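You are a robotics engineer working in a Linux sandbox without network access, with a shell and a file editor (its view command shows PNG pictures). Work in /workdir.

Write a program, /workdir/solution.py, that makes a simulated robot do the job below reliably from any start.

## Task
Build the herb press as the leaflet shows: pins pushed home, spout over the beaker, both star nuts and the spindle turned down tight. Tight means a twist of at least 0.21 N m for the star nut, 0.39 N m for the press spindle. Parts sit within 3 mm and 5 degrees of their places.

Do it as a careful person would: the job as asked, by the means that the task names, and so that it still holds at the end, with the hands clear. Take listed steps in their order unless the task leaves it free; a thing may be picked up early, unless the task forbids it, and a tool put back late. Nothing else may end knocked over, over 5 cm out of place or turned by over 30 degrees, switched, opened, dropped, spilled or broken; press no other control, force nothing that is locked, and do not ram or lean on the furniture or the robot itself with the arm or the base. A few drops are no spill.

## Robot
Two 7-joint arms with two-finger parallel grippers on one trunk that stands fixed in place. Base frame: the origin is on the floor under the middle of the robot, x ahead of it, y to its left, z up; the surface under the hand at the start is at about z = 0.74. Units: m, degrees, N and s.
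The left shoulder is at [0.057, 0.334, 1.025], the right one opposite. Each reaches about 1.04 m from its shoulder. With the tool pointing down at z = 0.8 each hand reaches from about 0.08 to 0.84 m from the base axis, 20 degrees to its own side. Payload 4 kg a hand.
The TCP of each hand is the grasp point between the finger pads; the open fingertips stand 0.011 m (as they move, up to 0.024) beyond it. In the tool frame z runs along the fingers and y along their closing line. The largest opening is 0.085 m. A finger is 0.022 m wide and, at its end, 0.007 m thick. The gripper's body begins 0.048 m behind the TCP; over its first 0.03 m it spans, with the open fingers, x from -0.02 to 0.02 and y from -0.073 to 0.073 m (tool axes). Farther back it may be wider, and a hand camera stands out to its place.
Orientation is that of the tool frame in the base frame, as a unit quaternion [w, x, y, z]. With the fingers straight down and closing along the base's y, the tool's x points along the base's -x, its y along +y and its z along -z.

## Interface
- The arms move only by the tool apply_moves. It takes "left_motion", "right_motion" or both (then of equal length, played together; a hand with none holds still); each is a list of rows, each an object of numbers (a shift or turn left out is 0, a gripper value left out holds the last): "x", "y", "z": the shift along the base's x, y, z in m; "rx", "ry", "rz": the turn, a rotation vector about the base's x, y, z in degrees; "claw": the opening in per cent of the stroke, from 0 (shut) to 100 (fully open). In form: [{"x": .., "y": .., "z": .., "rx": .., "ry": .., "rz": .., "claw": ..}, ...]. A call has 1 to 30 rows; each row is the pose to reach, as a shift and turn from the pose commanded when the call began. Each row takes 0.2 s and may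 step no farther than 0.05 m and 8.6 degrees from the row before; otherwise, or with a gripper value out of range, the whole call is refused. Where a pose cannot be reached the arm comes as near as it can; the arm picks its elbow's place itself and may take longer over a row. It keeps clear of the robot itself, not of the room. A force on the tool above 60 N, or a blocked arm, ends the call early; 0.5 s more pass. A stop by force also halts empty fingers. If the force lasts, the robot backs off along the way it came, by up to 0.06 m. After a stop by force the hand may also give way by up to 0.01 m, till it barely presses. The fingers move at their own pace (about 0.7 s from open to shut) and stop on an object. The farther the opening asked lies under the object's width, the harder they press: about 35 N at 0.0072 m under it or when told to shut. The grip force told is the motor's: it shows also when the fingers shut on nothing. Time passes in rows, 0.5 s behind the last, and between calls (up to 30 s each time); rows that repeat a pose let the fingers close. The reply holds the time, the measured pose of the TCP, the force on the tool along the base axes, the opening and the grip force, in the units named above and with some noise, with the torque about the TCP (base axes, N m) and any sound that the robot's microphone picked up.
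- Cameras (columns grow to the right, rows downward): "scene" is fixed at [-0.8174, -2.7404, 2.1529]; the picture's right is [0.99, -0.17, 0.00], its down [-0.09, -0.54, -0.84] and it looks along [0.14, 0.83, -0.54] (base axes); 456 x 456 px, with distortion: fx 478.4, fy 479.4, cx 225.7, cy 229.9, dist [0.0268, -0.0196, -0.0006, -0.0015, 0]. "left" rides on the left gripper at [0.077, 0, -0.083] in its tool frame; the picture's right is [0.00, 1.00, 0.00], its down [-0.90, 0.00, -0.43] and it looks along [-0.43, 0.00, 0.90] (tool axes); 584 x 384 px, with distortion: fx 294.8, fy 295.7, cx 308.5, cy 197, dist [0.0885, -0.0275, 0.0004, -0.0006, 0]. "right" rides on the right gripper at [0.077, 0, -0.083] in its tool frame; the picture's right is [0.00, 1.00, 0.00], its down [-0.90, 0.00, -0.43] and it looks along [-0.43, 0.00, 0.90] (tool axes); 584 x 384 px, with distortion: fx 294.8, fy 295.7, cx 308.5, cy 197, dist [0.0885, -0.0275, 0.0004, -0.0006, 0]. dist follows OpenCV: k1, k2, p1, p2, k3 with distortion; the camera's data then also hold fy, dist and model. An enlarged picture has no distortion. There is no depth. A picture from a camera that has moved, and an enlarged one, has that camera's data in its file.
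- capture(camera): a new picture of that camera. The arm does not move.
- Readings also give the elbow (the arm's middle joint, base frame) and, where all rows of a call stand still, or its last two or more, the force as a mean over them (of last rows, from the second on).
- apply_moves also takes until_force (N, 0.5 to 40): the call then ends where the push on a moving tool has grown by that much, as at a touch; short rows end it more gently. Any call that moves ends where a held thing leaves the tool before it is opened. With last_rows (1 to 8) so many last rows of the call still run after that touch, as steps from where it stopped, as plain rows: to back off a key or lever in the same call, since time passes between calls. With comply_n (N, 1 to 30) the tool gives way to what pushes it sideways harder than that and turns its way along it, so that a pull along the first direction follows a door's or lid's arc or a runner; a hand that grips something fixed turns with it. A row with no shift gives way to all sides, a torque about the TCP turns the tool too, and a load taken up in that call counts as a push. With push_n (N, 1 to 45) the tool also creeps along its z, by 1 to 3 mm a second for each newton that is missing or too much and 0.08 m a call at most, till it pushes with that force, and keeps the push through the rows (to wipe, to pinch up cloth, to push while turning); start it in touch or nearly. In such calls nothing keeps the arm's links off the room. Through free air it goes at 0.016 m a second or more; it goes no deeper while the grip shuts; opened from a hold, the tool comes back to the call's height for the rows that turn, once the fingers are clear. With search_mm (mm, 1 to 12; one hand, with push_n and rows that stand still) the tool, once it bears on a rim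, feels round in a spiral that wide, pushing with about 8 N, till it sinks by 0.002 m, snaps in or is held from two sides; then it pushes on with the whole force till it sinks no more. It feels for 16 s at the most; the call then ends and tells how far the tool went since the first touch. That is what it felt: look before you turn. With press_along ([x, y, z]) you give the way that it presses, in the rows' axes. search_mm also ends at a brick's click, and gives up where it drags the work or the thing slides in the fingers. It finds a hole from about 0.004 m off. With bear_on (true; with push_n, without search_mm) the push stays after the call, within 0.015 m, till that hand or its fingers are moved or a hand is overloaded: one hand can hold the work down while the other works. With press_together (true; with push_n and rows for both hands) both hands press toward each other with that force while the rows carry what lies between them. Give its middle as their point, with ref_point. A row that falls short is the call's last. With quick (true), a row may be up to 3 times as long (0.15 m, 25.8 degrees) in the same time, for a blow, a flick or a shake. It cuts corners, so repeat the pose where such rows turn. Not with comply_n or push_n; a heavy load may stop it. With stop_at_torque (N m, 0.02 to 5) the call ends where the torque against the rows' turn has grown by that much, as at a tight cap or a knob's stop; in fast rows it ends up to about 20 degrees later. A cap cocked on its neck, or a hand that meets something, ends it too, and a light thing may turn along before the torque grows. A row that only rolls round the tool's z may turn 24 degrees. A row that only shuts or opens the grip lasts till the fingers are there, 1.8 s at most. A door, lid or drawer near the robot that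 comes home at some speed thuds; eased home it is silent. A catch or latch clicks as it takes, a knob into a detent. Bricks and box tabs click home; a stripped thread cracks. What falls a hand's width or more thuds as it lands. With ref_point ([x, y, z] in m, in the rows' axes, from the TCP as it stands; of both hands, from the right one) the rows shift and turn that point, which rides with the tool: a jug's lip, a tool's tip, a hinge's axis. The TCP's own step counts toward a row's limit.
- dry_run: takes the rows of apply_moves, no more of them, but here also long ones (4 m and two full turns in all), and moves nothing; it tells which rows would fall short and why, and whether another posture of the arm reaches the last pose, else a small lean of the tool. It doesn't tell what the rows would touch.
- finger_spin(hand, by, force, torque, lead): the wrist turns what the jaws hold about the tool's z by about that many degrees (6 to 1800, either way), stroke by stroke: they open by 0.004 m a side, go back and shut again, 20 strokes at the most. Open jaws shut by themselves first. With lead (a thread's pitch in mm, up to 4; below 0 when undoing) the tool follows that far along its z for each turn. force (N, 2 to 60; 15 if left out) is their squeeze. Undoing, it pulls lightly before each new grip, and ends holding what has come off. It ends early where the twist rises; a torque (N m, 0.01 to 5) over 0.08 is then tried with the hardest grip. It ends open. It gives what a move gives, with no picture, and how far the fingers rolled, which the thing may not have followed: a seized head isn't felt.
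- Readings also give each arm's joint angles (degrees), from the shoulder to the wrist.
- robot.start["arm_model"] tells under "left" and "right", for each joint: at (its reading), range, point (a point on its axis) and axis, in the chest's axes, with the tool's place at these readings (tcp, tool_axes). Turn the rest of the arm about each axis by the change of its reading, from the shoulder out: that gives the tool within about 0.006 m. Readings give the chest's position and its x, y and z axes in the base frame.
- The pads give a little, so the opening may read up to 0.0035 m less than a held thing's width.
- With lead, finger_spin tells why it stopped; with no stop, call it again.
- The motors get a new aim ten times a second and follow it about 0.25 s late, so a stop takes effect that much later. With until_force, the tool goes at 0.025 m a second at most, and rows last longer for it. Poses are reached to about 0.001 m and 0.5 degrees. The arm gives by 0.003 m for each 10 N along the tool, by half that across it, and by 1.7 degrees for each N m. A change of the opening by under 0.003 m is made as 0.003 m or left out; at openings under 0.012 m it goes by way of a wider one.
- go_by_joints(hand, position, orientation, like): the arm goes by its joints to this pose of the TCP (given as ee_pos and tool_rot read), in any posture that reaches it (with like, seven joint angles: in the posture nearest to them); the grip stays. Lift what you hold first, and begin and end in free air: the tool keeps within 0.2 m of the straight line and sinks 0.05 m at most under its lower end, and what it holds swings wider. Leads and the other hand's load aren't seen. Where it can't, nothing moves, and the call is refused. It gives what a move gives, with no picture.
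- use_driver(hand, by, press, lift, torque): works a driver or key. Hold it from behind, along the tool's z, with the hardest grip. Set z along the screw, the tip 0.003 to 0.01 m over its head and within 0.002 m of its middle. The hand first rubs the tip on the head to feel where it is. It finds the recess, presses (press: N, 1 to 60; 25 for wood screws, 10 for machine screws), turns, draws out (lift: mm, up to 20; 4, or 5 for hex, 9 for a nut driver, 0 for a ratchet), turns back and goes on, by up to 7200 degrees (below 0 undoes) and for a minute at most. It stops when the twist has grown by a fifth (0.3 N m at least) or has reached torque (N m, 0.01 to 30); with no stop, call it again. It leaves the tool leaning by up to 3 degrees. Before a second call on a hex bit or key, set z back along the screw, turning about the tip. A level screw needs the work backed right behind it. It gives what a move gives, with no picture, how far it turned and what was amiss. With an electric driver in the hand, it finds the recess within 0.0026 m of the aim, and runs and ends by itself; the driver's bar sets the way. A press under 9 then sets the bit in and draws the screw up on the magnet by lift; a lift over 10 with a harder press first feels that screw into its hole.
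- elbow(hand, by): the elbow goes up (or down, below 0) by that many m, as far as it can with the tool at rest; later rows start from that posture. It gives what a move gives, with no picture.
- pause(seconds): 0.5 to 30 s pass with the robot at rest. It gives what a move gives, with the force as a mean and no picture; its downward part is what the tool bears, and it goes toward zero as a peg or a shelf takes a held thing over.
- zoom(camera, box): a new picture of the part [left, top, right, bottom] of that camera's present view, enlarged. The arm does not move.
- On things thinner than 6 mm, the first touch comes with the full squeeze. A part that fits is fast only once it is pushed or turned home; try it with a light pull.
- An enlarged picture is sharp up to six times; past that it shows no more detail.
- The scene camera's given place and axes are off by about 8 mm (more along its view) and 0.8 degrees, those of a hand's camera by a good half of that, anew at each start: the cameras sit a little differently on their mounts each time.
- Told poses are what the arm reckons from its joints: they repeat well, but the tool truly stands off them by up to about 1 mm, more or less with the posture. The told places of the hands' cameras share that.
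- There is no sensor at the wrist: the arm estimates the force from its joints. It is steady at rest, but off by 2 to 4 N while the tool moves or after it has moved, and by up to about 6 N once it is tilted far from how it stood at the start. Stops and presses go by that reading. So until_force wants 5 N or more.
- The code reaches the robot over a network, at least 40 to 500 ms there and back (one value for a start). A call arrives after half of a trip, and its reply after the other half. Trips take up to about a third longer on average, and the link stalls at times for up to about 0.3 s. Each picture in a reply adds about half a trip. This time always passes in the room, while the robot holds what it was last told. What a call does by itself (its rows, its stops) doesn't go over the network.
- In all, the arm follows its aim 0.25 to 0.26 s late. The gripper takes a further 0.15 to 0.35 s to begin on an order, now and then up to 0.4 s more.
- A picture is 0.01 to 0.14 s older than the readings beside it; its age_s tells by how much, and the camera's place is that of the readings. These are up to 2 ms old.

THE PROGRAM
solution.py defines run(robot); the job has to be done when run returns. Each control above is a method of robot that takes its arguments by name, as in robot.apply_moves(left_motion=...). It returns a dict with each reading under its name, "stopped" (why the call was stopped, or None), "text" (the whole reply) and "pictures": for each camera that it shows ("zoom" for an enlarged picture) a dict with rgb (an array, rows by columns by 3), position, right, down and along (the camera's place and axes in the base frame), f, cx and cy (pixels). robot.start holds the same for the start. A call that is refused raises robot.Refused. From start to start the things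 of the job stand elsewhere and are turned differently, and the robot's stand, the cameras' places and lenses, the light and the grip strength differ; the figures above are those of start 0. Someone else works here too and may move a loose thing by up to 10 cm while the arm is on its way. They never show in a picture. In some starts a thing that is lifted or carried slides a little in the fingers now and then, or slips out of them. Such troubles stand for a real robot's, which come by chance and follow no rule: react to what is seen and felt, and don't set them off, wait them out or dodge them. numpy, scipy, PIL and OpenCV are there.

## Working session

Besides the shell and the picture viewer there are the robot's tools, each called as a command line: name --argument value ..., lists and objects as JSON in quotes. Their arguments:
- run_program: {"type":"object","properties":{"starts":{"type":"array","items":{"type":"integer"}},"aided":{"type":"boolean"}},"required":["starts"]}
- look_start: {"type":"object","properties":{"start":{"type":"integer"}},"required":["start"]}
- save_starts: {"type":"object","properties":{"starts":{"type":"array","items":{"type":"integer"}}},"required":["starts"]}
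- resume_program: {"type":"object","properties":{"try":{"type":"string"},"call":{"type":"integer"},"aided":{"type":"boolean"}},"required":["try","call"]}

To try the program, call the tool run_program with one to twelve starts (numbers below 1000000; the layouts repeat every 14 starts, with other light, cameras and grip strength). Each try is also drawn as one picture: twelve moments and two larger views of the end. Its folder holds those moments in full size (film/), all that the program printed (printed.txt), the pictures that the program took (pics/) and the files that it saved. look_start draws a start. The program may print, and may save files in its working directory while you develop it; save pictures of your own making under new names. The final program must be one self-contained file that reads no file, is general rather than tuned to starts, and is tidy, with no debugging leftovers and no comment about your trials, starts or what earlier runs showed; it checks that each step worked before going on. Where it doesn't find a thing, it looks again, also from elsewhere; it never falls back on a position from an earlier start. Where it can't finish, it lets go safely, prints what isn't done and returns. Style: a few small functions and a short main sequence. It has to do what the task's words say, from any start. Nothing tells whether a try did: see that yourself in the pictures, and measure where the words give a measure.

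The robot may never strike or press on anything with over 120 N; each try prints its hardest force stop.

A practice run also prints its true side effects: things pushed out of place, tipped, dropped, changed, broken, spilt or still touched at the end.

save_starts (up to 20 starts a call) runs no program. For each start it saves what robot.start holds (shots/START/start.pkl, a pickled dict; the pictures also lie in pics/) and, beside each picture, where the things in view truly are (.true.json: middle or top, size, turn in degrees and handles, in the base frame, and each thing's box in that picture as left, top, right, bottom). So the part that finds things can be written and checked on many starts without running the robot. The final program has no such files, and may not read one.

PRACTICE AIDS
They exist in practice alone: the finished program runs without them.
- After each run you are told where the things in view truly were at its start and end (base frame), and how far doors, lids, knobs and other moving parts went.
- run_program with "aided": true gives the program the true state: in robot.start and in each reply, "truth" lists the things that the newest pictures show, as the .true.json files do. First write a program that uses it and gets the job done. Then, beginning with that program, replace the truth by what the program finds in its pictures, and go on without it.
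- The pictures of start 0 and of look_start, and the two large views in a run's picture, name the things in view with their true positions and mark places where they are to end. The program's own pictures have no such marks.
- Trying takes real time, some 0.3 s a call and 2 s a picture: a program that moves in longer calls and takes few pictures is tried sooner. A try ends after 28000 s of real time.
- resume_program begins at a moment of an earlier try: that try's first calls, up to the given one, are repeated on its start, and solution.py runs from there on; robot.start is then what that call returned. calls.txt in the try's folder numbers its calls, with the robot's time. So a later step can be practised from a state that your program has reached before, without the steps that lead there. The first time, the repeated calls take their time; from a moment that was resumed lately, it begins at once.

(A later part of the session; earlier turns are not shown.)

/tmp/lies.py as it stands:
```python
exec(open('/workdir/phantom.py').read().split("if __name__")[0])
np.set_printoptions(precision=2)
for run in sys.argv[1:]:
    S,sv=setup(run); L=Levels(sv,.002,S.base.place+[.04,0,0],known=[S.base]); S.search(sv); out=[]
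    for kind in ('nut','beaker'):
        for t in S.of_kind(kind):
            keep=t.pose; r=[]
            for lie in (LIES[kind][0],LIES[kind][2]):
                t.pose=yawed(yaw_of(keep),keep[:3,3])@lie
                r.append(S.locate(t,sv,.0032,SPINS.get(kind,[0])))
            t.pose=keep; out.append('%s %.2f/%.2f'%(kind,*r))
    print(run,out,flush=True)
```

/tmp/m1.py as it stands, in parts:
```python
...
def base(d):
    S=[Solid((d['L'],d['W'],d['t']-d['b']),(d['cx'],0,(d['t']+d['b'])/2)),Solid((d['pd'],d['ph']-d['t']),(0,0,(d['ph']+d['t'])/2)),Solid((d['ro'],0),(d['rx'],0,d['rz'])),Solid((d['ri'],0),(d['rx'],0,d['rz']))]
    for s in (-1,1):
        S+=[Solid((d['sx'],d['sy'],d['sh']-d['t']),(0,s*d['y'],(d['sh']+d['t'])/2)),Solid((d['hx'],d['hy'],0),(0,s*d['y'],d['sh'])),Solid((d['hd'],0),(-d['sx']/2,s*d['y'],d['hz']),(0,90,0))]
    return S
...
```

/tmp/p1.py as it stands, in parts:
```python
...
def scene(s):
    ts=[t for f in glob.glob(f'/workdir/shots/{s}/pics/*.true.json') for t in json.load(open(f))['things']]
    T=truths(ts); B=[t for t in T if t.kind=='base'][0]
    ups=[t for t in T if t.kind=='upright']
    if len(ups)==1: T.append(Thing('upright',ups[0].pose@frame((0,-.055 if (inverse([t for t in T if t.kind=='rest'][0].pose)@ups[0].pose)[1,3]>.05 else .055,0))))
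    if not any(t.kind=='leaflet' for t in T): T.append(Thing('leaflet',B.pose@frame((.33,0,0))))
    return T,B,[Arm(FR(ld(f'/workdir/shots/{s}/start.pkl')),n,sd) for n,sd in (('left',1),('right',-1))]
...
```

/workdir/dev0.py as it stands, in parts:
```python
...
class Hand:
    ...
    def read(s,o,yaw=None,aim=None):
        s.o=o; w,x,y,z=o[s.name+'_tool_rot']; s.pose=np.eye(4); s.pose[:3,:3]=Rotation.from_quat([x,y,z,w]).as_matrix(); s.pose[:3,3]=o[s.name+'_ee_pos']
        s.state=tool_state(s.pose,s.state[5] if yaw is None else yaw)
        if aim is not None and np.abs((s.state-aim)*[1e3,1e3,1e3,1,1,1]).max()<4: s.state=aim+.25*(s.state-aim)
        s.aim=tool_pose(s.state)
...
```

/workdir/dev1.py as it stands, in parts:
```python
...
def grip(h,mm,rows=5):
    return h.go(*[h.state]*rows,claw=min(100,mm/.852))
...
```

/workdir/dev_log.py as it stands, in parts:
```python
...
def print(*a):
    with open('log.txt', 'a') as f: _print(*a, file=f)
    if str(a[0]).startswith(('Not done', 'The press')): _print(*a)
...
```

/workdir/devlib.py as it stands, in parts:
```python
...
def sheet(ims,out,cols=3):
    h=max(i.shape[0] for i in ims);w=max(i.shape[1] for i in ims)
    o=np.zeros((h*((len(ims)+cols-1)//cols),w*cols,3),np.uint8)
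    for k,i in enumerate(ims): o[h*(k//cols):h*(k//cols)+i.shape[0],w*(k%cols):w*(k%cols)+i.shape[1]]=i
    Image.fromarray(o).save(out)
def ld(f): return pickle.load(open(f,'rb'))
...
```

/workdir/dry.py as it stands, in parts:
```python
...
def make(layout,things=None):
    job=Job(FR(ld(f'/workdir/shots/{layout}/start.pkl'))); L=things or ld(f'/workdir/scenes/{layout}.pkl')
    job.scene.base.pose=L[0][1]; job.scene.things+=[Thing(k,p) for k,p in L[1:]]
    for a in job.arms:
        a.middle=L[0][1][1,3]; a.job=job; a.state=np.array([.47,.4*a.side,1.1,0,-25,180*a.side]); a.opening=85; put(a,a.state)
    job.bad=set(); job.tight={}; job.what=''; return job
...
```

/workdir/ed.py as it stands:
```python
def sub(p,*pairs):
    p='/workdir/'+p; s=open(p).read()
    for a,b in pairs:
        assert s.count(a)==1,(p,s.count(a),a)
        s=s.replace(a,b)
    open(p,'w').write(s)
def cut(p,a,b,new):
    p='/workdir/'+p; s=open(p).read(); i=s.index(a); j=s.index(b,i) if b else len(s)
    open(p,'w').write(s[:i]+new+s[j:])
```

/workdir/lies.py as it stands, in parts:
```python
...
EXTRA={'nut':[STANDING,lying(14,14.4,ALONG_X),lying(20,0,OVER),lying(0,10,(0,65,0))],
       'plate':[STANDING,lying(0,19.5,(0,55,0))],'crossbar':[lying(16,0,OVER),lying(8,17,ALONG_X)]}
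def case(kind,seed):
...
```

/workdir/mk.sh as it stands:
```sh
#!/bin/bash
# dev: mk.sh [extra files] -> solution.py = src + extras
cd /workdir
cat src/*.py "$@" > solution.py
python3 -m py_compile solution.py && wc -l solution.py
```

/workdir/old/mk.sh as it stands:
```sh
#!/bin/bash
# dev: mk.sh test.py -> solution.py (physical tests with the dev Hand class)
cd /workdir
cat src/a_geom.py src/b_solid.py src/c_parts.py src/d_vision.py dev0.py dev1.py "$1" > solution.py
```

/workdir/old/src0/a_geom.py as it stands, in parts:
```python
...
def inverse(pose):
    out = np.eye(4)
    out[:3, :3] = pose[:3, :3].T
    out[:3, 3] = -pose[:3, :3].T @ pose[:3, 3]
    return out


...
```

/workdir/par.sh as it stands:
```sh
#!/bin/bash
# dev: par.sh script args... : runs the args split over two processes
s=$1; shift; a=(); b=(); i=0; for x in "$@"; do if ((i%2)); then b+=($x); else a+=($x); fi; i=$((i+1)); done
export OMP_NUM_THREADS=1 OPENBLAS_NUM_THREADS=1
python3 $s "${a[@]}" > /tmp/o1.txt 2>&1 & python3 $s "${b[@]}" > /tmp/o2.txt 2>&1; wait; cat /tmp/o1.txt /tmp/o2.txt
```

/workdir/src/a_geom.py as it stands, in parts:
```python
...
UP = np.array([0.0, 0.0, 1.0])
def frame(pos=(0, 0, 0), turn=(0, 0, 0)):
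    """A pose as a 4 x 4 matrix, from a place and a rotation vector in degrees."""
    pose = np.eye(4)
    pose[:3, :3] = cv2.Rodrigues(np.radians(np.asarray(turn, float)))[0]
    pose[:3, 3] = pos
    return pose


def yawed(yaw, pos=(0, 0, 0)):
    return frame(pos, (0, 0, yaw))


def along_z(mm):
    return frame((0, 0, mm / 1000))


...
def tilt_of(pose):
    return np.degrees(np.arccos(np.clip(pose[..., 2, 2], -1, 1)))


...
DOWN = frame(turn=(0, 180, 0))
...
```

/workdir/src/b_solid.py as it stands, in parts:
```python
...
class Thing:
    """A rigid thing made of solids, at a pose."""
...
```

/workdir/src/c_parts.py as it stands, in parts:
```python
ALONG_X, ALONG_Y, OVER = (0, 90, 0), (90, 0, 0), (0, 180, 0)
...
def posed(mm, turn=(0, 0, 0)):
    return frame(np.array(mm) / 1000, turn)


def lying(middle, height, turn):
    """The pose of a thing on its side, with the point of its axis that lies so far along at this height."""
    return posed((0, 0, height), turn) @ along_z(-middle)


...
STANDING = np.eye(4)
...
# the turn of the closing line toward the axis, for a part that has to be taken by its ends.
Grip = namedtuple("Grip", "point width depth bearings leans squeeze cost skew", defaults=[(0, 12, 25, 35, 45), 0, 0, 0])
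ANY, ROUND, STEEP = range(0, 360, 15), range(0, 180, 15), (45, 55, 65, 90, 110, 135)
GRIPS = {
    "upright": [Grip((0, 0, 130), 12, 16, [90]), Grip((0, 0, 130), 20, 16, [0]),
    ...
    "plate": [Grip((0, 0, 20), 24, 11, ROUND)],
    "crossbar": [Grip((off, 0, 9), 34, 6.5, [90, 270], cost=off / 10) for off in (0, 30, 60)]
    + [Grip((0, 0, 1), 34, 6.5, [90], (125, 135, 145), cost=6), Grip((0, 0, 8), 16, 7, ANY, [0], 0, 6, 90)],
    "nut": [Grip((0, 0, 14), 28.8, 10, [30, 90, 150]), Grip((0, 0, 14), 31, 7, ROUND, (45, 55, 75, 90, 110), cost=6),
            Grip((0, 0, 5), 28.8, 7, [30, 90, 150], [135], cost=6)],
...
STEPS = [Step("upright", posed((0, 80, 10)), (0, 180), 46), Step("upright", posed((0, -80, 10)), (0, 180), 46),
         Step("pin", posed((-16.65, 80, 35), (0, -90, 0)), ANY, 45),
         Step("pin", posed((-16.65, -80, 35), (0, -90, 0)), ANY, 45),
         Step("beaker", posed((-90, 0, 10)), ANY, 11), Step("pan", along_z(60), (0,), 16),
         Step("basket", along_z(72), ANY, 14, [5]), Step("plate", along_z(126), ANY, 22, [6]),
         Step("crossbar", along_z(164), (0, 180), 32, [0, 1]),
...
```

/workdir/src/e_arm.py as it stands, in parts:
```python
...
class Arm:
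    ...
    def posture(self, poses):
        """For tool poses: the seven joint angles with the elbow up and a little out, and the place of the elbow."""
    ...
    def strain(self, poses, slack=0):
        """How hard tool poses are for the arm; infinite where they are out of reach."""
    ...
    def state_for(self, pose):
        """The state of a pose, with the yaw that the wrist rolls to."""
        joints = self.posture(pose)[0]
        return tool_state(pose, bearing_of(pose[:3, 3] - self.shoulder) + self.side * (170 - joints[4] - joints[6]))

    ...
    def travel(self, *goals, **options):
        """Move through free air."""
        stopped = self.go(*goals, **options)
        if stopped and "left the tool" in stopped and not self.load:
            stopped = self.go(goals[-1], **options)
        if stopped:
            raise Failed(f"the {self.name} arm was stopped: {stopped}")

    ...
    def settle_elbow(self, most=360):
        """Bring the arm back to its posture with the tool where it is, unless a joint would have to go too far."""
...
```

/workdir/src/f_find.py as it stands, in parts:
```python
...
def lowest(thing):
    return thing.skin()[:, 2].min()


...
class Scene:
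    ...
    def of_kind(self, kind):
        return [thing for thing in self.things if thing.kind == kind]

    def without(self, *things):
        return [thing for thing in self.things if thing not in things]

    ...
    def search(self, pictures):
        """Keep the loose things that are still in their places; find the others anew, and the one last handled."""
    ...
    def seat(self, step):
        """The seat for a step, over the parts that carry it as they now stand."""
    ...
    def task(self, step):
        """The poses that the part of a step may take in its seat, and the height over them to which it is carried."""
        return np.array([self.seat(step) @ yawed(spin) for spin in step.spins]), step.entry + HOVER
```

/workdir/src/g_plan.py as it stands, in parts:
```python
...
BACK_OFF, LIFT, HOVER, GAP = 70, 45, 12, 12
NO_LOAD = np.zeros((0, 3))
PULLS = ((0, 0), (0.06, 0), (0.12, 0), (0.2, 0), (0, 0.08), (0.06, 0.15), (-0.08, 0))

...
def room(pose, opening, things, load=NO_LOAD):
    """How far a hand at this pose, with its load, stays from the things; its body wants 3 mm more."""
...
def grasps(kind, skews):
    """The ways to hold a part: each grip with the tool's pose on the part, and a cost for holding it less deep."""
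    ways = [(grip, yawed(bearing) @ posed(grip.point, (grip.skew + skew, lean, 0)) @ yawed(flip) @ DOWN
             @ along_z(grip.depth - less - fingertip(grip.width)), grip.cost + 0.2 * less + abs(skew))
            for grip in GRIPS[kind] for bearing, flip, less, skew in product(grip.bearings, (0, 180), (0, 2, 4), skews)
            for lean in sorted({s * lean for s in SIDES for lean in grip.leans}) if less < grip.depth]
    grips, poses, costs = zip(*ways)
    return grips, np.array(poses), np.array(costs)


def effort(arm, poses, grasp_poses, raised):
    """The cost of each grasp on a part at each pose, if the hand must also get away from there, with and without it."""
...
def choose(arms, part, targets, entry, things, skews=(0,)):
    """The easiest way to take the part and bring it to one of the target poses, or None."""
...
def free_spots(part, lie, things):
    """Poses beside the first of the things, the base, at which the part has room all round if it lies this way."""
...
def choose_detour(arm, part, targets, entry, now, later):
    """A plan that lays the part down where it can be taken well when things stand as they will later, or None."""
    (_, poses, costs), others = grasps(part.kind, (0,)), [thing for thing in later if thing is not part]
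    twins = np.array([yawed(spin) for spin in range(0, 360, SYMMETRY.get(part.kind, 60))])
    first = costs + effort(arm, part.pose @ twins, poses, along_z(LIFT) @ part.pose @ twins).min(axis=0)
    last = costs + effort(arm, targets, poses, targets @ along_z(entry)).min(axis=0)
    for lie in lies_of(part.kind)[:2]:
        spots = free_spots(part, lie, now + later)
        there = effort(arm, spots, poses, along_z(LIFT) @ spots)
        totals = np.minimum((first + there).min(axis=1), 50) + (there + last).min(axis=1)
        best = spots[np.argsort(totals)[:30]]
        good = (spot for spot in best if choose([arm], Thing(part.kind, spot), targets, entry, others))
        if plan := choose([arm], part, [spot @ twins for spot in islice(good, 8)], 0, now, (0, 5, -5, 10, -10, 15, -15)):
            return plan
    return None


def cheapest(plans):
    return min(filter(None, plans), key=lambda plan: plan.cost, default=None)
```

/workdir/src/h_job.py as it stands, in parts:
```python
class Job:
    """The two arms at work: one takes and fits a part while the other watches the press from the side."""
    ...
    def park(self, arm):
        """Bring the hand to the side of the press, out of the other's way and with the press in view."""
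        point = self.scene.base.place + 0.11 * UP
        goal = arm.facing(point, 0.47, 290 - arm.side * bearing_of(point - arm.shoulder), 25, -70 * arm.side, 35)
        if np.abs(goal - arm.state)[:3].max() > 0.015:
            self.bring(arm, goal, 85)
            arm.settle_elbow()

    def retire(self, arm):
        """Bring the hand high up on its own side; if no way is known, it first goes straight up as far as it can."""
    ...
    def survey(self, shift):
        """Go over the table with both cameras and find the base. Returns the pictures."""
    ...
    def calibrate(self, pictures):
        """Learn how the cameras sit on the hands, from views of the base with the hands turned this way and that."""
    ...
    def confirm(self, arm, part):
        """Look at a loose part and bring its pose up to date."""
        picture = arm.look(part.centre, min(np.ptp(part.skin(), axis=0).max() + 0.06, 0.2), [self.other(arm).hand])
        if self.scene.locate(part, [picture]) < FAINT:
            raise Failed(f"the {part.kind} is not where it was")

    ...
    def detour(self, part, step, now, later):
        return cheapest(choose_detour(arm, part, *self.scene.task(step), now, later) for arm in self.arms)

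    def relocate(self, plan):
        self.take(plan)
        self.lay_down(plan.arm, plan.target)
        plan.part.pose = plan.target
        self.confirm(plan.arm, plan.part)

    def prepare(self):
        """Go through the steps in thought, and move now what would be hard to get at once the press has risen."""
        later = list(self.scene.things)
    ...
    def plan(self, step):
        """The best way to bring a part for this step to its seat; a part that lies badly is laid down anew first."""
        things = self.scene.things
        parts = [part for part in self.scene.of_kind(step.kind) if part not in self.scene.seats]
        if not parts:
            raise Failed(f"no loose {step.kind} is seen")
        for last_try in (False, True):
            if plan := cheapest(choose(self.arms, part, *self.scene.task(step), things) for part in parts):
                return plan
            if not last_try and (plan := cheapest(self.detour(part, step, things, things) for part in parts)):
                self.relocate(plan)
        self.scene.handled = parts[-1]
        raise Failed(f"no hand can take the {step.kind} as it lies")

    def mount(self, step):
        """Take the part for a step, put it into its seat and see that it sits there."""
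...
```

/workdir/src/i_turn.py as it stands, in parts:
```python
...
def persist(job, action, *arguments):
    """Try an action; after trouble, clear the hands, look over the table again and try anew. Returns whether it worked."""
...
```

```bash
cd /workdir && cat > lie1.py <<'E'
exec(open('/workdir/lies.py').read().split("if __name__")[0]+'"if __name__")[0])\n'+open('/workdir/lies.py').read().split('[0])\n',1)[1].split("if __name__")[0]) if 0 else exec(open('/workdir/lies.py').read().rsplit("if __name__",1)[0])
import traceback
V=1
for a in sys.argv[1:]:
    kind,seed=a.split(':'); job,part,step,name=case(kind,int(seed)); print(name,job.scene.base.place)
    try: job.mount(step); print('ok',job.bad,job.tight)
    except Failed as e:
        print([f.name for f in traceback.extract_tb(e.__traceback__)],e)
        for arm in job.arms: print(arm.name,arm.state,arm.opening,room(arm.pose,round(arm.opening),job.scene.things),arm.strain(arm.pose),arm.posture(arm.pose))
E
python3 lie1.py crossbar:0 crossbar:13 crossbar:2 crossbar:11
```

```text
crossbar:0 L11 lie1 [405 239] az-49 gap20 [ 0.6  -0.05  0.74]
   x              crossbar left  w16 cost 23.7 [399. 245.] [-29.  34.  41.] [ 90.  -3.  69. 141.] -> [401. 305.] [ 39.  22. 120.] [92. 40. 92.  4.]
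   x              crossbar left  w34 cost 14.4 [401. 305.] [-22.  39. 210.] [ 82.   3.  88. -33.] -> [598. -51.] [-45.   0.  90.] [ 79. -26.  45.  89.]
['<module>', 'mount', 'take', 'take', 'bring', 'approach'] there is no free way for the left hand
left [  0.44   0.26   0.9   38.97  22.5  120.  ] 28 0.017 0.953189892774807 (array([ 10.82,  50.62, -32.61,  81.21,  36.8 , 101.38,   8.27]), array([0.38, 0.27, 1.29]))
right [   0.49   -0.33    1.04   23.49   -8.55 -290.  ] 85 0.017 0.0 (array([ -58.76,   23.69,  -58.28,   94.25,   -4.39,   65.62, -104.39]), array([ 0.15, -0.47,  1.41]))
crossbar:13 L12 lie1 [437 178] az89 gap14 [0.6  0.05 0.74]
   x              crossbar left  w16 cost 23.5 [437. 170.] [ 0. 30. -1.] [ 81.  14.  75. 150.] -> [400. 293.] [-52.  30. 240.] [ 88. -15.  82. -39.]
   x              crossbar left  w34 cost 23.8 [400. 293.] [ 23.  39. 150.] [79. 27. 95. -7.] -> [597.  49.] [-45.  -0.  90.] [ 83. -27.  47.  95.]
['<module>', 'mount', 'take', 'take', 'bring', 'approach'] there is no free way for the left hand
left [  0.45   0.36   0.89 -51.96  30.   240.  ] 28 0.017 0.6861100072593874 (array([-41.34,  60.15, -29.15,  76.3 , -13.32,  94.29, -40.62]), array([0.33, 0.57, 1.23]))
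right [   0.49   -0.23    1.04   23.49   -8.55 -290.  ] 85 0.017 0.059118480248901616 (array([ -49.94,   22.7 ,  -64.16,   97.59,   -1.33,   59.  , -119.46]), array([ 0.16, -0.45,  1.41]))
crossbar:2 L11 lie0 [491 289] az36 gap13 [ 0.6  -0.05  0.74]
   x              crossbar left  w34 cost 24.4 [491. 289.] [ 28.  21. 126.] [78. 40. 84.  8.] -> [412.  76.] [-48.  28.  60.] [ 99. -28.  59. 132.]
   x              crossbar left  w34 cost 13.8 [412.  76.] [ 39. -23.  60.] [91. 55. 89. 21.] -> [598. -51.] [-45.   0.  90.] [ 79. -26.  45.  89.]
ok set() {'x': 1.9}
crossbar:11 L1 lie0 [419 339] az-118 gap20 [0.6  0.1  0.74]
   x              crossbar left  w34 cost 19.7 [419. 339.] [ 17.  31. 151.] [89. 32. 78. -6.] -> [412. 227.] [-48.  28.  60.] [ 95. -18.  71. 137.]
   x              crossbar left  w34 cost 13.6 [412. 227.] [ 48. -28.  60.] [115.  67.  94.   3.] -> [598. 100.] [-35.  -0.  90.] [ 82. -13.  53.  87.]
ok set() {}
```

```bash
cd /workdir && python3 - <<'E'
from ed import *
sub('src/h_job.py',('''        self.confirm(plan.arm, plan.part)

''','''        self.confirm(plan.arm, plan.part)
        self.retire(plan.arm)

'''))
sub('lies.py',("'crossbar':[lying(16,0,OVER),","'crossbar':[lying(16,0,OVER),lying(16,0,OVER),lying(16,0,OVER),"))
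E
timeout 560 ./par.sh lies.py crossbar:0:18 crossbar:18:18; awk '$4=="zoom"{n++; if(n>=95&&n<=118) printf "%s(%d) ", $1, n}' runs/056_start154/calls.txt; ls runs/056_start154/pics | grep zoom.png | sed 's/_.*//' | sort -n | awk '$1==599||$1==623{print $1, NR}'
```

```text
crossbar:0 L11 lie2 [405 239] az-49 gap20 ok [19] [] 13s
crossbar:1 L6 lie2 [470  79] az-162 gap5 ok [19] [] 13s
crossbar:2 L11 lie1 [491 289] az36 gap13 ok [24] [] 12s
crossbar:3 L11 lie0 [500 243] az155 gap4 ok [19] [] 12s
crossbar:4 L10 lie3 [519  40] az-21 gap17 ok [21] [] 10s
crossbar:5 L9 lie3 [375  83] az-159 gap5 ok [21] [] 13s
crossbar:6 L6 lie2 [520  86] az-54 gap10 ok [20] [] 12s
crossbar:7 L13 lie2 [829 135] az1 gap20 FAILED no hand can take the crossbar as it lies [] [] 9s
crossbar:8 L10 lie1 [ 518 -112] az48 gap20 ok [19] [] 9s
crossbar:9 L5 lie3 [427 190] az-102 gap20 ok [21] [] 12s
crossbar:10 L10 lie3 [491  44] az-175 gap20 ok [25] [] 10s
crossbar:11 L1 lie0 [419 339] az-118 gap20 ok [20] [] 12s
crossbar:12 L8 lie1 [382 335] az168 gap20 ok [19] [] 10s
crossbar:13 L12 lie3 [437 178] az89 gap14 FAILED there is no free way for the left hand [24] [] 12s
crossbar:14 L2 lie3 [434  34] az-129 gap17 ok [21] [] 12s
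crossbar:15 L13 lie2 [848 330] az164 gap20 FAILED no hand can take the crossbar as it lies [] [] 10s
crossbar:16 L7 lie2 [458  77] az-13 gap20 ok [19] [] 11s
crossbar:17 L10 lie3 [ 510 -104] az30 gap20 ok [21] [] 11s
crossbar:18 L12 lie1 [429 349] az-33 gap20 ok [19] [] 13s
crossbar:19 L8 lie1 [480 204] az17 gap20 ok [22] [] 12s
crossbar:20 L12 lie1 [425 241] az-110 gap20 ok [33] [] 13s
crossbar:21 L4 lie3 [370 341] az-132 gap20 ok [21] [] 15s
crossbar:22 L10 lie1 [459  -9] az165 gap20 ok [19] [] 10s
crossbar:23 L0 lie2 [410 109] az-165 gap20 ok [25] [] 12s
crossbar:24 L5 lie1 [482 160] az158 gap13 ok [19] [] 13s
crossbar:25 L7 lie0 [428  57] az0 gap20 ok [22] ['x HANDS'] 9s
crossbar:26 L12 lie1 [492 318] az-13 gap20 ok [19] [] 11s
crossbar:27 L0 lie2 [330 133] az-10 gap20 ok [20] [] 12s
crossbar:28 L9 lie3 [388  61] az-168 gap6 FAILED no hand can take the crossbar as it lies [] [] 10s
crossbar:29 L13 lie0 [846 302] az8 gap20 FAILED no hand can take the crossbar as it lies [] [] 9s
crossbar:30 L1 lie0 [405 270] az-78 gap20 ok [19] [] 13s
crossbar:31 L7 lie3 [512 206] az-7 gap8 ok [23] [] 12s
crossbar:32 L12 lie0 [522 243] az-112 gap20 FAILED no hand can take the crossbar as it lies [] [] 12s
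crossbar:33 L12 lie1 [424 235] az89 gap20 ok [20] [] 12s
crossbar:34 L0 lie0 [349  69] az139 gap20 ok [19] [] 14s
crossbar:35 L1 lie1 [536 322] az34 gap5 FAILED no hand can take the crossbar as it lies [] [] 12s
457(95) 460(96) 462(97) 469(98) 471(99) 478(100) 481(101) 485(102) 488(103) 490(104) 497(105) 499(106) 503(107) 505(108) 512(109) 514(110) 532(111) 535(112) 539(113) 542(114) 544(115) 568(116) 573(117) 579(118) 599 115
623 116
```

```bash
cd /workdir && python3 - <<'E'
from ed import *
sub('src/c_parts.py',
('''    "crossbar": [Grip((off, 0, 9), 34, 6.5, [90, 270], cost=off / 10) for off in (0, 30, 60)]
''','''    "crossbar": [Grip((off, 0, 9), 34, 6.5, [90, 270], (*GENTLE, 168, 180), cost=off / 10) for off in (0, 30, 60)]
'''),
('''Grip = namedtuple("Grip", "point width depth bearings leans squeeze cost skew", defaults=[(0, 12, 25, 35, 45), 0, 0, 0])
ANY, ROUND, STEEP = range(0, 360, 15), range(0, 180, 15), (45, 55, 65, 90, 110, 135)
''','''ANY, ROUND, GENTLE, STEEP = range(0, 360, 15), range(0, 180, 15), (0, 12, 25, 35, 45), (45, 55, 65, 90, 110, 135)
Grip = namedtuple("Grip", "point width depth bearings leans squeeze cost skew", defaults=[GENTLE, 0, 0, 0])
'''),
('(45, 55, 75, 90, 110), cost=6)','(45, 55, 75, 90, 110, 180), 0, 6)'))
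sub('src/g_plan.py',
('''NO_LOAD = np.zeros((0, 3))
''','''NO_LOAD, SKEWS = np.zeros((0, 3)), (0, 5, -5, 10, -10, 15, -15)
'''),
('0, now, (0, 5, -5, 10, -10, 15, -15)):','0, now, SKEWS):'),
('''def cheapest(plans):''','''def choose_clearing(arm, part, things):
    """A plan that lays the part, the same way up, in the open where the hand has the most ways to take it, or None."""
    spots = free_spots(part, frame(-lowest(part) * UP) @ part.pose, things)
    ways = np.isfinite(effort(arm, spots, grasps(part.kind, (0,))[1], along_z(LIFT) @ spots)).sum(axis=1)
    return choose([arm], part, spots[np.argsort(-ways)[:40]], 0, things, SKEWS)


def cheapest(plans):'''))
sub('src/h_job.py',
('''        for last_try in (False, True):
            if plan := cheapest(choose(self.arms, part, *self.scene.task(step), things) for part in parts):
                return plan
            if not last_try and (plan := cheapest(self.detour(part, step, things, things) for part in parts)):
                self.relocate(plan)
''','''        for moves in range(3):
            if plan := cheapest(choose(self.arms, part, *self.scene.task(step), things) for part in parts):
                return plan
            if moves < 2 and (plan := cheapest(self.detour(part, step, things, things) for part in parts)):
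                self.relocate(plan)
            elif moves < 1 and (plan := cheapest(choose_clearing(*pair, things) for pair in product(self.arms, parts))):
                self.relocate(plan)
            else:
                break
'''))
E
timeout 570 ./par.sh lies.py crossbar:7:1 crossbar:15:1 crossbar:28:1 crossbar:29:1 crossbar:32:1 crossbar:35:1 nut:33:1 nut:45:1 upright:1:1; python3 lie1.py crossbar:25 crossbar:13
```

```text
crossbar:7 L13 lie2 [829 135] az1 gap20 FAILED no hand can take the crossbar as it lies [] [] 11s
crossbar:28 L9 lie3 [388  61] az-168 gap6 FAILED no hand can take the crossbar as it lies [] [] 13s
crossbar:32 L12 lie0 [522 243] az-112 gap20 ok [3, 20] [] 26s
nut:33 L12 lie1 [693 399] az72 gap15 FAILED no hand can take the nut as it lies [] [] 32s
upright:1 L6 lie1 [601 191] az-89 gap4 FAILED no hand can take the upright as it lies [] [] 19s
crossbar:15 L13 lie2 [848 330] az164 gap20 FAILED no hand can take the crossbar as it lies [] [] 11s
crossbar:29 L13 lie0 [846 302] az8 gap20 FAILED no hand can take the crossbar as it lies [] [] 11s
crossbar:35 L1 lie1 [536 322] az34 gap5 ok [3, 23] [] 28s
nut:45 L12 lie2 [692 366] az-176 gap17 ok [11, 26] [] 61s
crossbar:25 L7 lie0 [428  57] az0 gap20 [0.65 0.05 0.74]
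   x              crossbar left  w34 cost 21.8 [428.  57.] [35.  0. 91.] [74. 42. 85. 13.] -> [461. 117.] [-48.  28.  60.] [ 88. -25.  68. 131.]
   x              crossbar left  w34 cost 13.9 [461. 117.] [ 39. -23.  60.] [94. 59. 86. 24.] -> [647.  50.] [-45.  -0.  90.] [ 71. -24.  56.  94.]
ok {'x HANDS'} {}
crossbar:13 L12 lie3 [437 178] az89 gap14 [0.6  0.05 0.74]
   x              crossbar left  w16 cost 23.5 [437. 170.] [ 0. 30. -1.] [ 81.  14.  75. 150.] -> [400. 293.] [-52.  30. 240.] [ 88. -15.  82. -39.]
   x              crossbar left  w34 cost 23.8 [400. 293.] [ 23.  39. 150.] [79. 27. 95. -7.] -> [597.  49.] [-45.  -0.  90.] [ 83. -27.  47.  95.]
['<module>', 'mount', 'take', 'take', 'bring', 'approach'] there is no free way for the left hand
left [  0.45   0.42   1.1    0.     0.   180.  ] 85 0.017 0.0 (array([-57.33,  19.88, -63.66,  83.07,  17.76,  87.92,  -5.57]), array([0.14, 0.45, 1.42]))
right [   0.49   -0.23    1.04   23.49   -8.55 -290.  ] 85 0.017 0.059118480248901616 (array([ -49.94,   22.7 ,  -64.16,   97.59,   -1.33,   59.  , -119.46]), array([ 0.16, -0.45,  1.41]))
```

```bash
cd /workdir && python3 - <<'E'
from ed import *
sub('src/c_parts.py',
('''    "crossbar": [Grip((off, 0, 9), 34, 6.5, [90, 270], (*GENTLE, 168, 180), cost=off / 10) for off in (0, 30, 60)]
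    + [Grip((0, 0, 1), 34, 6.5, [90], (125, 135, 145), cost=6), Grip((0, 0, 8), 16, 7, ANY, [0], 0, 6, 90)],
''','''    "crossbar": [Grip((off, 0, z), 34, 6.5, [90, 270], leans, 0, off / 10) for off in (0, 30, 60)
                 for z, leans in ((9, GENTLE), (7, (155, 168, 180)))]
    + [Grip((0, 0, 1), 34, 6.5, [90], (125, 135, 145), 0, 6), Grip((0, 0, 8), 16, 7, ANY, [0], 0, 6, 90)],
'''))
E
timeout 570 ./par.sh lies.py crossbar:7:1 crossbar:15:1 crossbar:29:1 crossbar:32:1
cat > t/flip.py <<'E'

# ---- dev: resume with the first 8 steps built; mounts the crossbar only (+ nuts/spindle if FULL)
def _run(robot):
    job = Job(robot); S = job.scene
    for arm in job.arms:
        arm.travel(np.r_[arm.state[:2], max(arm.state[2], 1.05), arm.state[3:]], step=0.012, opening=85)
    pictures = job.survey(0)
    for st in STEPS[:8]:
        t = Thing(st.kind, S.seat(st)); S.things.append(t); S.built.append(t); S.seats[t] = inverse(S.base.pose) @ t.pose
    job.calibrate(pictures)
    for arm in job.arms: arm.settle_elbow()
    S.search(pictures)
    for step in STEPS[8:LAST]:
        if not (persist(job, Job.mount, step) and (not step.thread or persist(job, tighten, step))): print('Not done', step.kind); break
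    for arm in job.arms: job.park(arm)
LAST = 9
E
./mk.sh dev_log.py t/flip.py; sed -n 542,556p runs/056_start154/calls.txt | tr '\n' ';'
```

```text
crossbar:7 L13 lie2 [829 135] az1 gap20 FAILED no hand can take the crossbar as it lies [] [] 11s
crossbar:29 L13 lie0 [846 302] az8 gap20 FAILED no hand can take the crossbar as it lies [] [] 11s
crossbar:15 L13 lie2 [848 330] az164 gap20 FAILED no hand can take the crossbar as it lies [] [] 12s
crossbar:32 L12 lie0 [522 243] az-112 gap20 ok [19] [] 12s
1576 solution.py
542 877.6 s zoom;543 878.9 s pause;544 879.1 s zoom;545 880.5 s apply_moves;546 882.2 s apply_moves;547 883.9 s apply_moves;548 885.6 s apply_moves;549 887.6 s apply_moves;550 888.5 s apply_moves;551 890.5 s apply_moves;552 892.5 s apply_moves;553 894.4 s apply_moves;554 896.5 s go_by_joints;555 897.5 s apply_moves;556 898.4 s apply_moves;
```

resume_program --try "056_start154" --call 568

```text
start 154: the program ran to its end; ended at 915 s after 0 calls; force stops 0; side effects: none; picture: runs/057_start154/film.png
truly, at the start (base frame, m): steel upright middle [0.653, 0.509, 0.838], turned -81.0 degrees; locking pin middle [0.478, -0.28, 0.757], turned -109.0 degrees; steel upright middle [0.662, 0.454, 0.838], turned -81.0 degrees; locking pin middle [0.46, -0.333, 0.757], turned -109.0 degrees; small beaker middle [0.415, -0.013, 0.765], turned 7.0 degrees; juice pan middle [0.591, -0.12, 0.756], turned -95.0 degrees; perforated basket middle [0.611, -0.251, 0.775], turned 106.0 degrees; pressure plate middle [0.438, -0.144, 0.756], turned -110.0 degrees; press crossbar middle [0.374, 0.134, 0.748], turned -102.0 degrees; star nut middle [0.599, 0.266, 0.75], turned -150.0 degrees; star nut middle [0.773, 0.265, 0.75], turned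 130.0 degrees; press spindle middle [0.502, 0.419, 0.751], turned -108.0 degrees; herb press base middle [0.566, 0.1, 0.774], turned -90.0 degrees; pin cradle middle [0.464, -0.305, 0.749], turned -109.0 degrees
truly, at the end (base frame, m): 
CRASH
```

```bash
cd /workdir && cat > /tmp/d5.py <<'E'
exec(open('/workdir/lies.py').read().rsplit("if __name__",1)[0])
for seed in (7,15,29):
    job,part,step,name=case('crossbar',seed); print(name); arm=job.arms[0]; oth=job.scene.without(part)
    for flip in (0,1):
        pose=part.pose@(lying(16,0,OVER) if flip else STANDING); G,P,C=grasps('crossbar',SKEWS); e=(C+effort(arm,pose[None],P,(along_z(LIFT)@pose)[None]))[0]; n=0; out=[]
        for g in np.argsort(e)[:np.isfinite(e).sum()]:
            r=min(room(pose@P[g]@along_z(-b),G[g].width+GAP,oth+[Thing('crossbar',pose)]) for b in (0,70,20,45)); r2=room(along_z(LIFT)@pose@P[g],34,oth)
            if min(r,r2)>.001: out.append((round(e[g]),G[g].point,arm.state_for(pose@P[g])[3:].round()))
        print(' tilt',round(tilt_of(pose)),'reachable',np.isfinite(e).sum(),'free',len(out),out[:3])
E
python3 /tmp/d5.py
```

```text
crossbar:7 L13 lie2 [829 135] az1 gap20
 tilt 180 reachable 0 free 0 []
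 tilt 0 reachable 282 free 0 []
crossbar:15 L13 lie2 [848 330] az164 gap20
 tilt 180 reachable 0 free 0 []
 tilt 0 reachable 298 free 0 []
crossbar:29 L13 lie0 [846 302] az8 gap20
 tilt 180 reachable 0 free 0 []
 tilt 0 reachable 216 free 0 []
```

```bash
cd /workdir && tail -8 runs/057_start154/log.txt; python3 - <<'E'
from ed import *
sub('src/g_plan.py',
('''yawed(bearing) @ posed(grip.point, (grip.skew + skew, lean, 0)) @ yawed(flip) @ DOWN
             @ along_z(''','''yawed(bearing) @ posed(grip.point, (0, lean, 0)) @ frame(turn=(grip.skew + skew, 0, 0)) @ yawed(flip)
             @ DOWN @ along_z('''))
E
cat > /tmp/d6.py <<'E'
exec(open('/workdir/lies.py').read().rsplit("if __name__",1)[0])
V=1
for layout in map(int,sys.argv[1:]):
    job=make(layout); S=job.scene
    for st in STEPS[:8]:
        t=[t for t in S.of_kind(st.kind) if t not in S.seats][0]; t.pose=S.seat(st); S.built.append(t); S.seats[t]=inverse(S.base.pose)@t.pose
    b=S.of_kind('crossbar')[0]; b.pose=b.pose@lying(16,0,OVER); job.what='L%d'%layout; V=layout==13
    try: job.mount(STEPS[8]); print(layout,'ok',job.bad,job.tight)
    except Failed as e: print(layout,'FAILED',e)
E
timeout 500 ./par.sh /tmp/d6.py 13 0 1 2 3 4 5 6 7 8 9 10 11 12 | grep -E "ok|FAILED|L13"
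```

```text
    self.arms, self.scene = [Arm(robot, "left", 1), Arm(robot, "right", -1)], Scene()
                             ~~~^^^^^^^^^^^^^^^^^^
  File "solution.py", line 526, in __init__
    self.camera = camera = robot.start["pictures"][name]
                           ~~~~~~~~~~~~~~~~~~~~~~~^^^^^^
KeyError: 'left'

[c0 t0 p-1] END elbows [9, -9] settles None cpu 1
   L13            crossbar left  w34 cost 24.5 [830. 308.] [ -0. -10. 268.] [ 28.  27.  70. -96.] -> [507. 110.] [ 0. 10. 88.] [83. 24. 59. 49.]
   L13            crossbar left  w34 cost 15.8 [507. 110.] [25. -1. 88.] [79. 46. 73. 24.] -> [511. 117.] [-56.  33.  60.] [ 71. -30.  82. 132.]
   L13            crossbar left  w34 cost 14.1 [511. 117.] [ 39. -23.  60.] [87. 62. 87. 31.] -> [697.  50.] [-45.  -0.  90.] [ 56. -22.  64.  91.]
13 ok set() {'L13': 2.2}
1 ok set() {}
3 ok set() {}
5 ok set() {}
7 ok set() {}
9 ok set() {}
11 ok set() {}
0 ok set() {}
2 ok set() {}
4 ok set() {}
6 ok set() {}
8 ok set() {}
10 ok set() {}
12 ok set() {}
```

```bash
cd /workdir && python3 - <<'E'
from ed import *
sub('t/flip.py',("    job = Job(robot);","    robot.start = dict(robot.pause(seconds=0.5), pictures={h: robot.capture(camera=h)['pictures'][h] for h in ('left', 'right')})\n    job = Job(robot);"))
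E
./mk.sh dev_log.py t/flip.py
```

```text
1577 solution.py
```

resume_program --try "056_start154" --call 568

```text
start 154: the program ran to its end; ended at 1330 s after 252 calls; force stops 0; side effects: none; picture: runs/058_start154/film.png
truly, at the start (base frame, m): steel upright middle [0.653, 0.509, 0.838], turned -81.0 degrees; locking pin middle [0.478, -0.28, 0.757], turned -109.0 degrees; steel upright middle [0.662, 0.454, 0.838], turned -81.0 degrees; locking pin middle [0.46, -0.333, 0.757], turned -109.0 degrees; small beaker middle [0.415, -0.013, 0.765], turned 7.0 degrees; juice pan middle [0.591, -0.12, 0.756], turned -95.0 degrees; perforated basket middle [0.611, -0.251, 0.775], turned 106.0 degrees; pressure plate middle [0.438, -0.144, 0.756], turned -110.0 degrees; press crossbar middle [0.374, 0.134, 0.748], turned -102.0 degrees; star nut middle [0.599, 0.266, 0.75], turned -150.0 degrees; star nut middle [0.773, 0.265, 0.75], turned 130.0 degrees; press spindle middle [0.502, 0.419, 0.751], turned -108.0 degrees; herb press base middle [0.566, 0.1, 0.774], turned -90.0 degrees; pin cradle middle [0.464, -0.305, 0.749], turned -109.0 degrees
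truly, at the end (base frame, m): steel upright middle [0.599, 0.02, 0.841], turned -90.0 degrees; locking pin middle [0.587, 0.18, 0.774], turned -90.0 degrees; steel upright middle [0.598, 0.18, 0.841], turned -90.0 degrees; locking pin middle [0.587, 0.02, 0.774], turned -90.0 degrees; small beaker middle [0.509, 0.1, 0.776], turned 46.0 degrees; juice pan middle [0.582, 0.1, 0.816], turned -90.0 degrees; perforated basket middle [0.599, 0.101, 0.846], turned 54.0 degrees; pressure plate middle [0.599, 0.102, 0.882], turned 130.0 degrees; press crossbar middle [0.599, 0.1, 0.912], turned 90.0 degrees; star nut middle [0.599, 0.266, 0.75], turned -150.0 degrees; star nut middle [0.773, 0.265, 0.75], turned 130.0 degrees; press spindle middle [0.502, 0.42, 0.751], turned -108.0 degrees; pin cradle middle [0.464, -0.305, 0.749], turned -109.0 degrees; drilled rest middle [0.667, 0.425, 0.76], turned -81.0 degrees; herb press base middle [0.566, 0.1, 0.774], turned -90.0 degrees
```

```bash
cd /workdir && cut -c1-190 runs/058_start154/log.txt | tail -32; python3 - <<'E'
exec(open('/workdir/devlib.py').read())
F=sorted(glob.glob('/workdir/runs/058_start154/p[0-9]*.pkl')); print(len(F))
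sheet([cv2.resize(ld(F[i])['rgb'],None,fx=.6,fy=.6) for i in (21,24,26,27,28,30,32,-3,-1)],'v/a.png',3)
E
```

```text
[c144 t1125 p19] mounts [array([ 82.83,  -3.73, -86.56, -20.2 , -19.9 ,  88.05]), array([ 79.24,  -1.67, -87.48, -20.56, -20.25,  88.17])] dict_values([np.float64(0.8356690175794019), np.flo
[c144 t1125 p19] found 15s base(598,99) leaflet(851,11) rest(666,425) cradle(462,-305) crossbar(350,136) spindle(545,408) nut(598,266) nut(772,265)
[c157 t1177 p20]  confirm 0.98 [-0.5 -0.2  0.  -0.  -0.  -0. ] w45.9
[c160 t1181 p21]  confirm 0.93 [ 0.5 -0.4  0.   0.   0.   0. ] w45.9
[c164 t1187 p22]  confirm 0.79 [ 0.4  0.3  0.  -0.   0.   0.1] w34.0
[c186 t1223 p27]  confirm 0.97 [ 0.2  0.  -0.3  0.   0.1  0.1] w45.9
[c195 t1240 p27] RELOCATED crossbar [349.95 136.26] -> [411.98 167.11] cost 16.2
[c195 t1240 p27] PLAN crossbar left w 34 [411.98 167.11] [ 39. -23.  60.] [-45.  -0.  90.] cost 13.8 cpu 11.8
[c204 t1257 p28]  confirm 0.96 [-0.1  0.  -0.1 -0.  -0.2 -0. ] w45.5
[c207 t1261 p29]  confirm 0.98 [-0.3  0.   0.2  0.   0.5 -0. ] w45.5
[c211 t1267 p30]  confirm 0.96 [ 0.4 -0.   0.5 -0.  -0.3  0.1] w34.0
[c231 t1294 p36]  observe 0.94 base 0.98 [ 0.3 -0.2  0.8 -0.2 -0.1  0. ] base [598.2   99.84] 0.32
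[c234 t1303 p36]  insert True [-0.5 -0.5  0.7 -0.1 -0.1 -0.2] F [-0.8 -0.7 -4.9]
[c241 t1311 p38]  observe 0.93 base 0.97 [-0.1  0.9 -0.5 -0.   0.2  0.2] base [598.42 100.24] 0.33
[c241 t1311 p38] SEATED crossbar [  0.5  -0.6   0.6  -0.2  -0.2 179.7] cpu 14
[c252 t1330 p38] END elbows [0.163, 0.6139] settles 38 cpu 49
39
```

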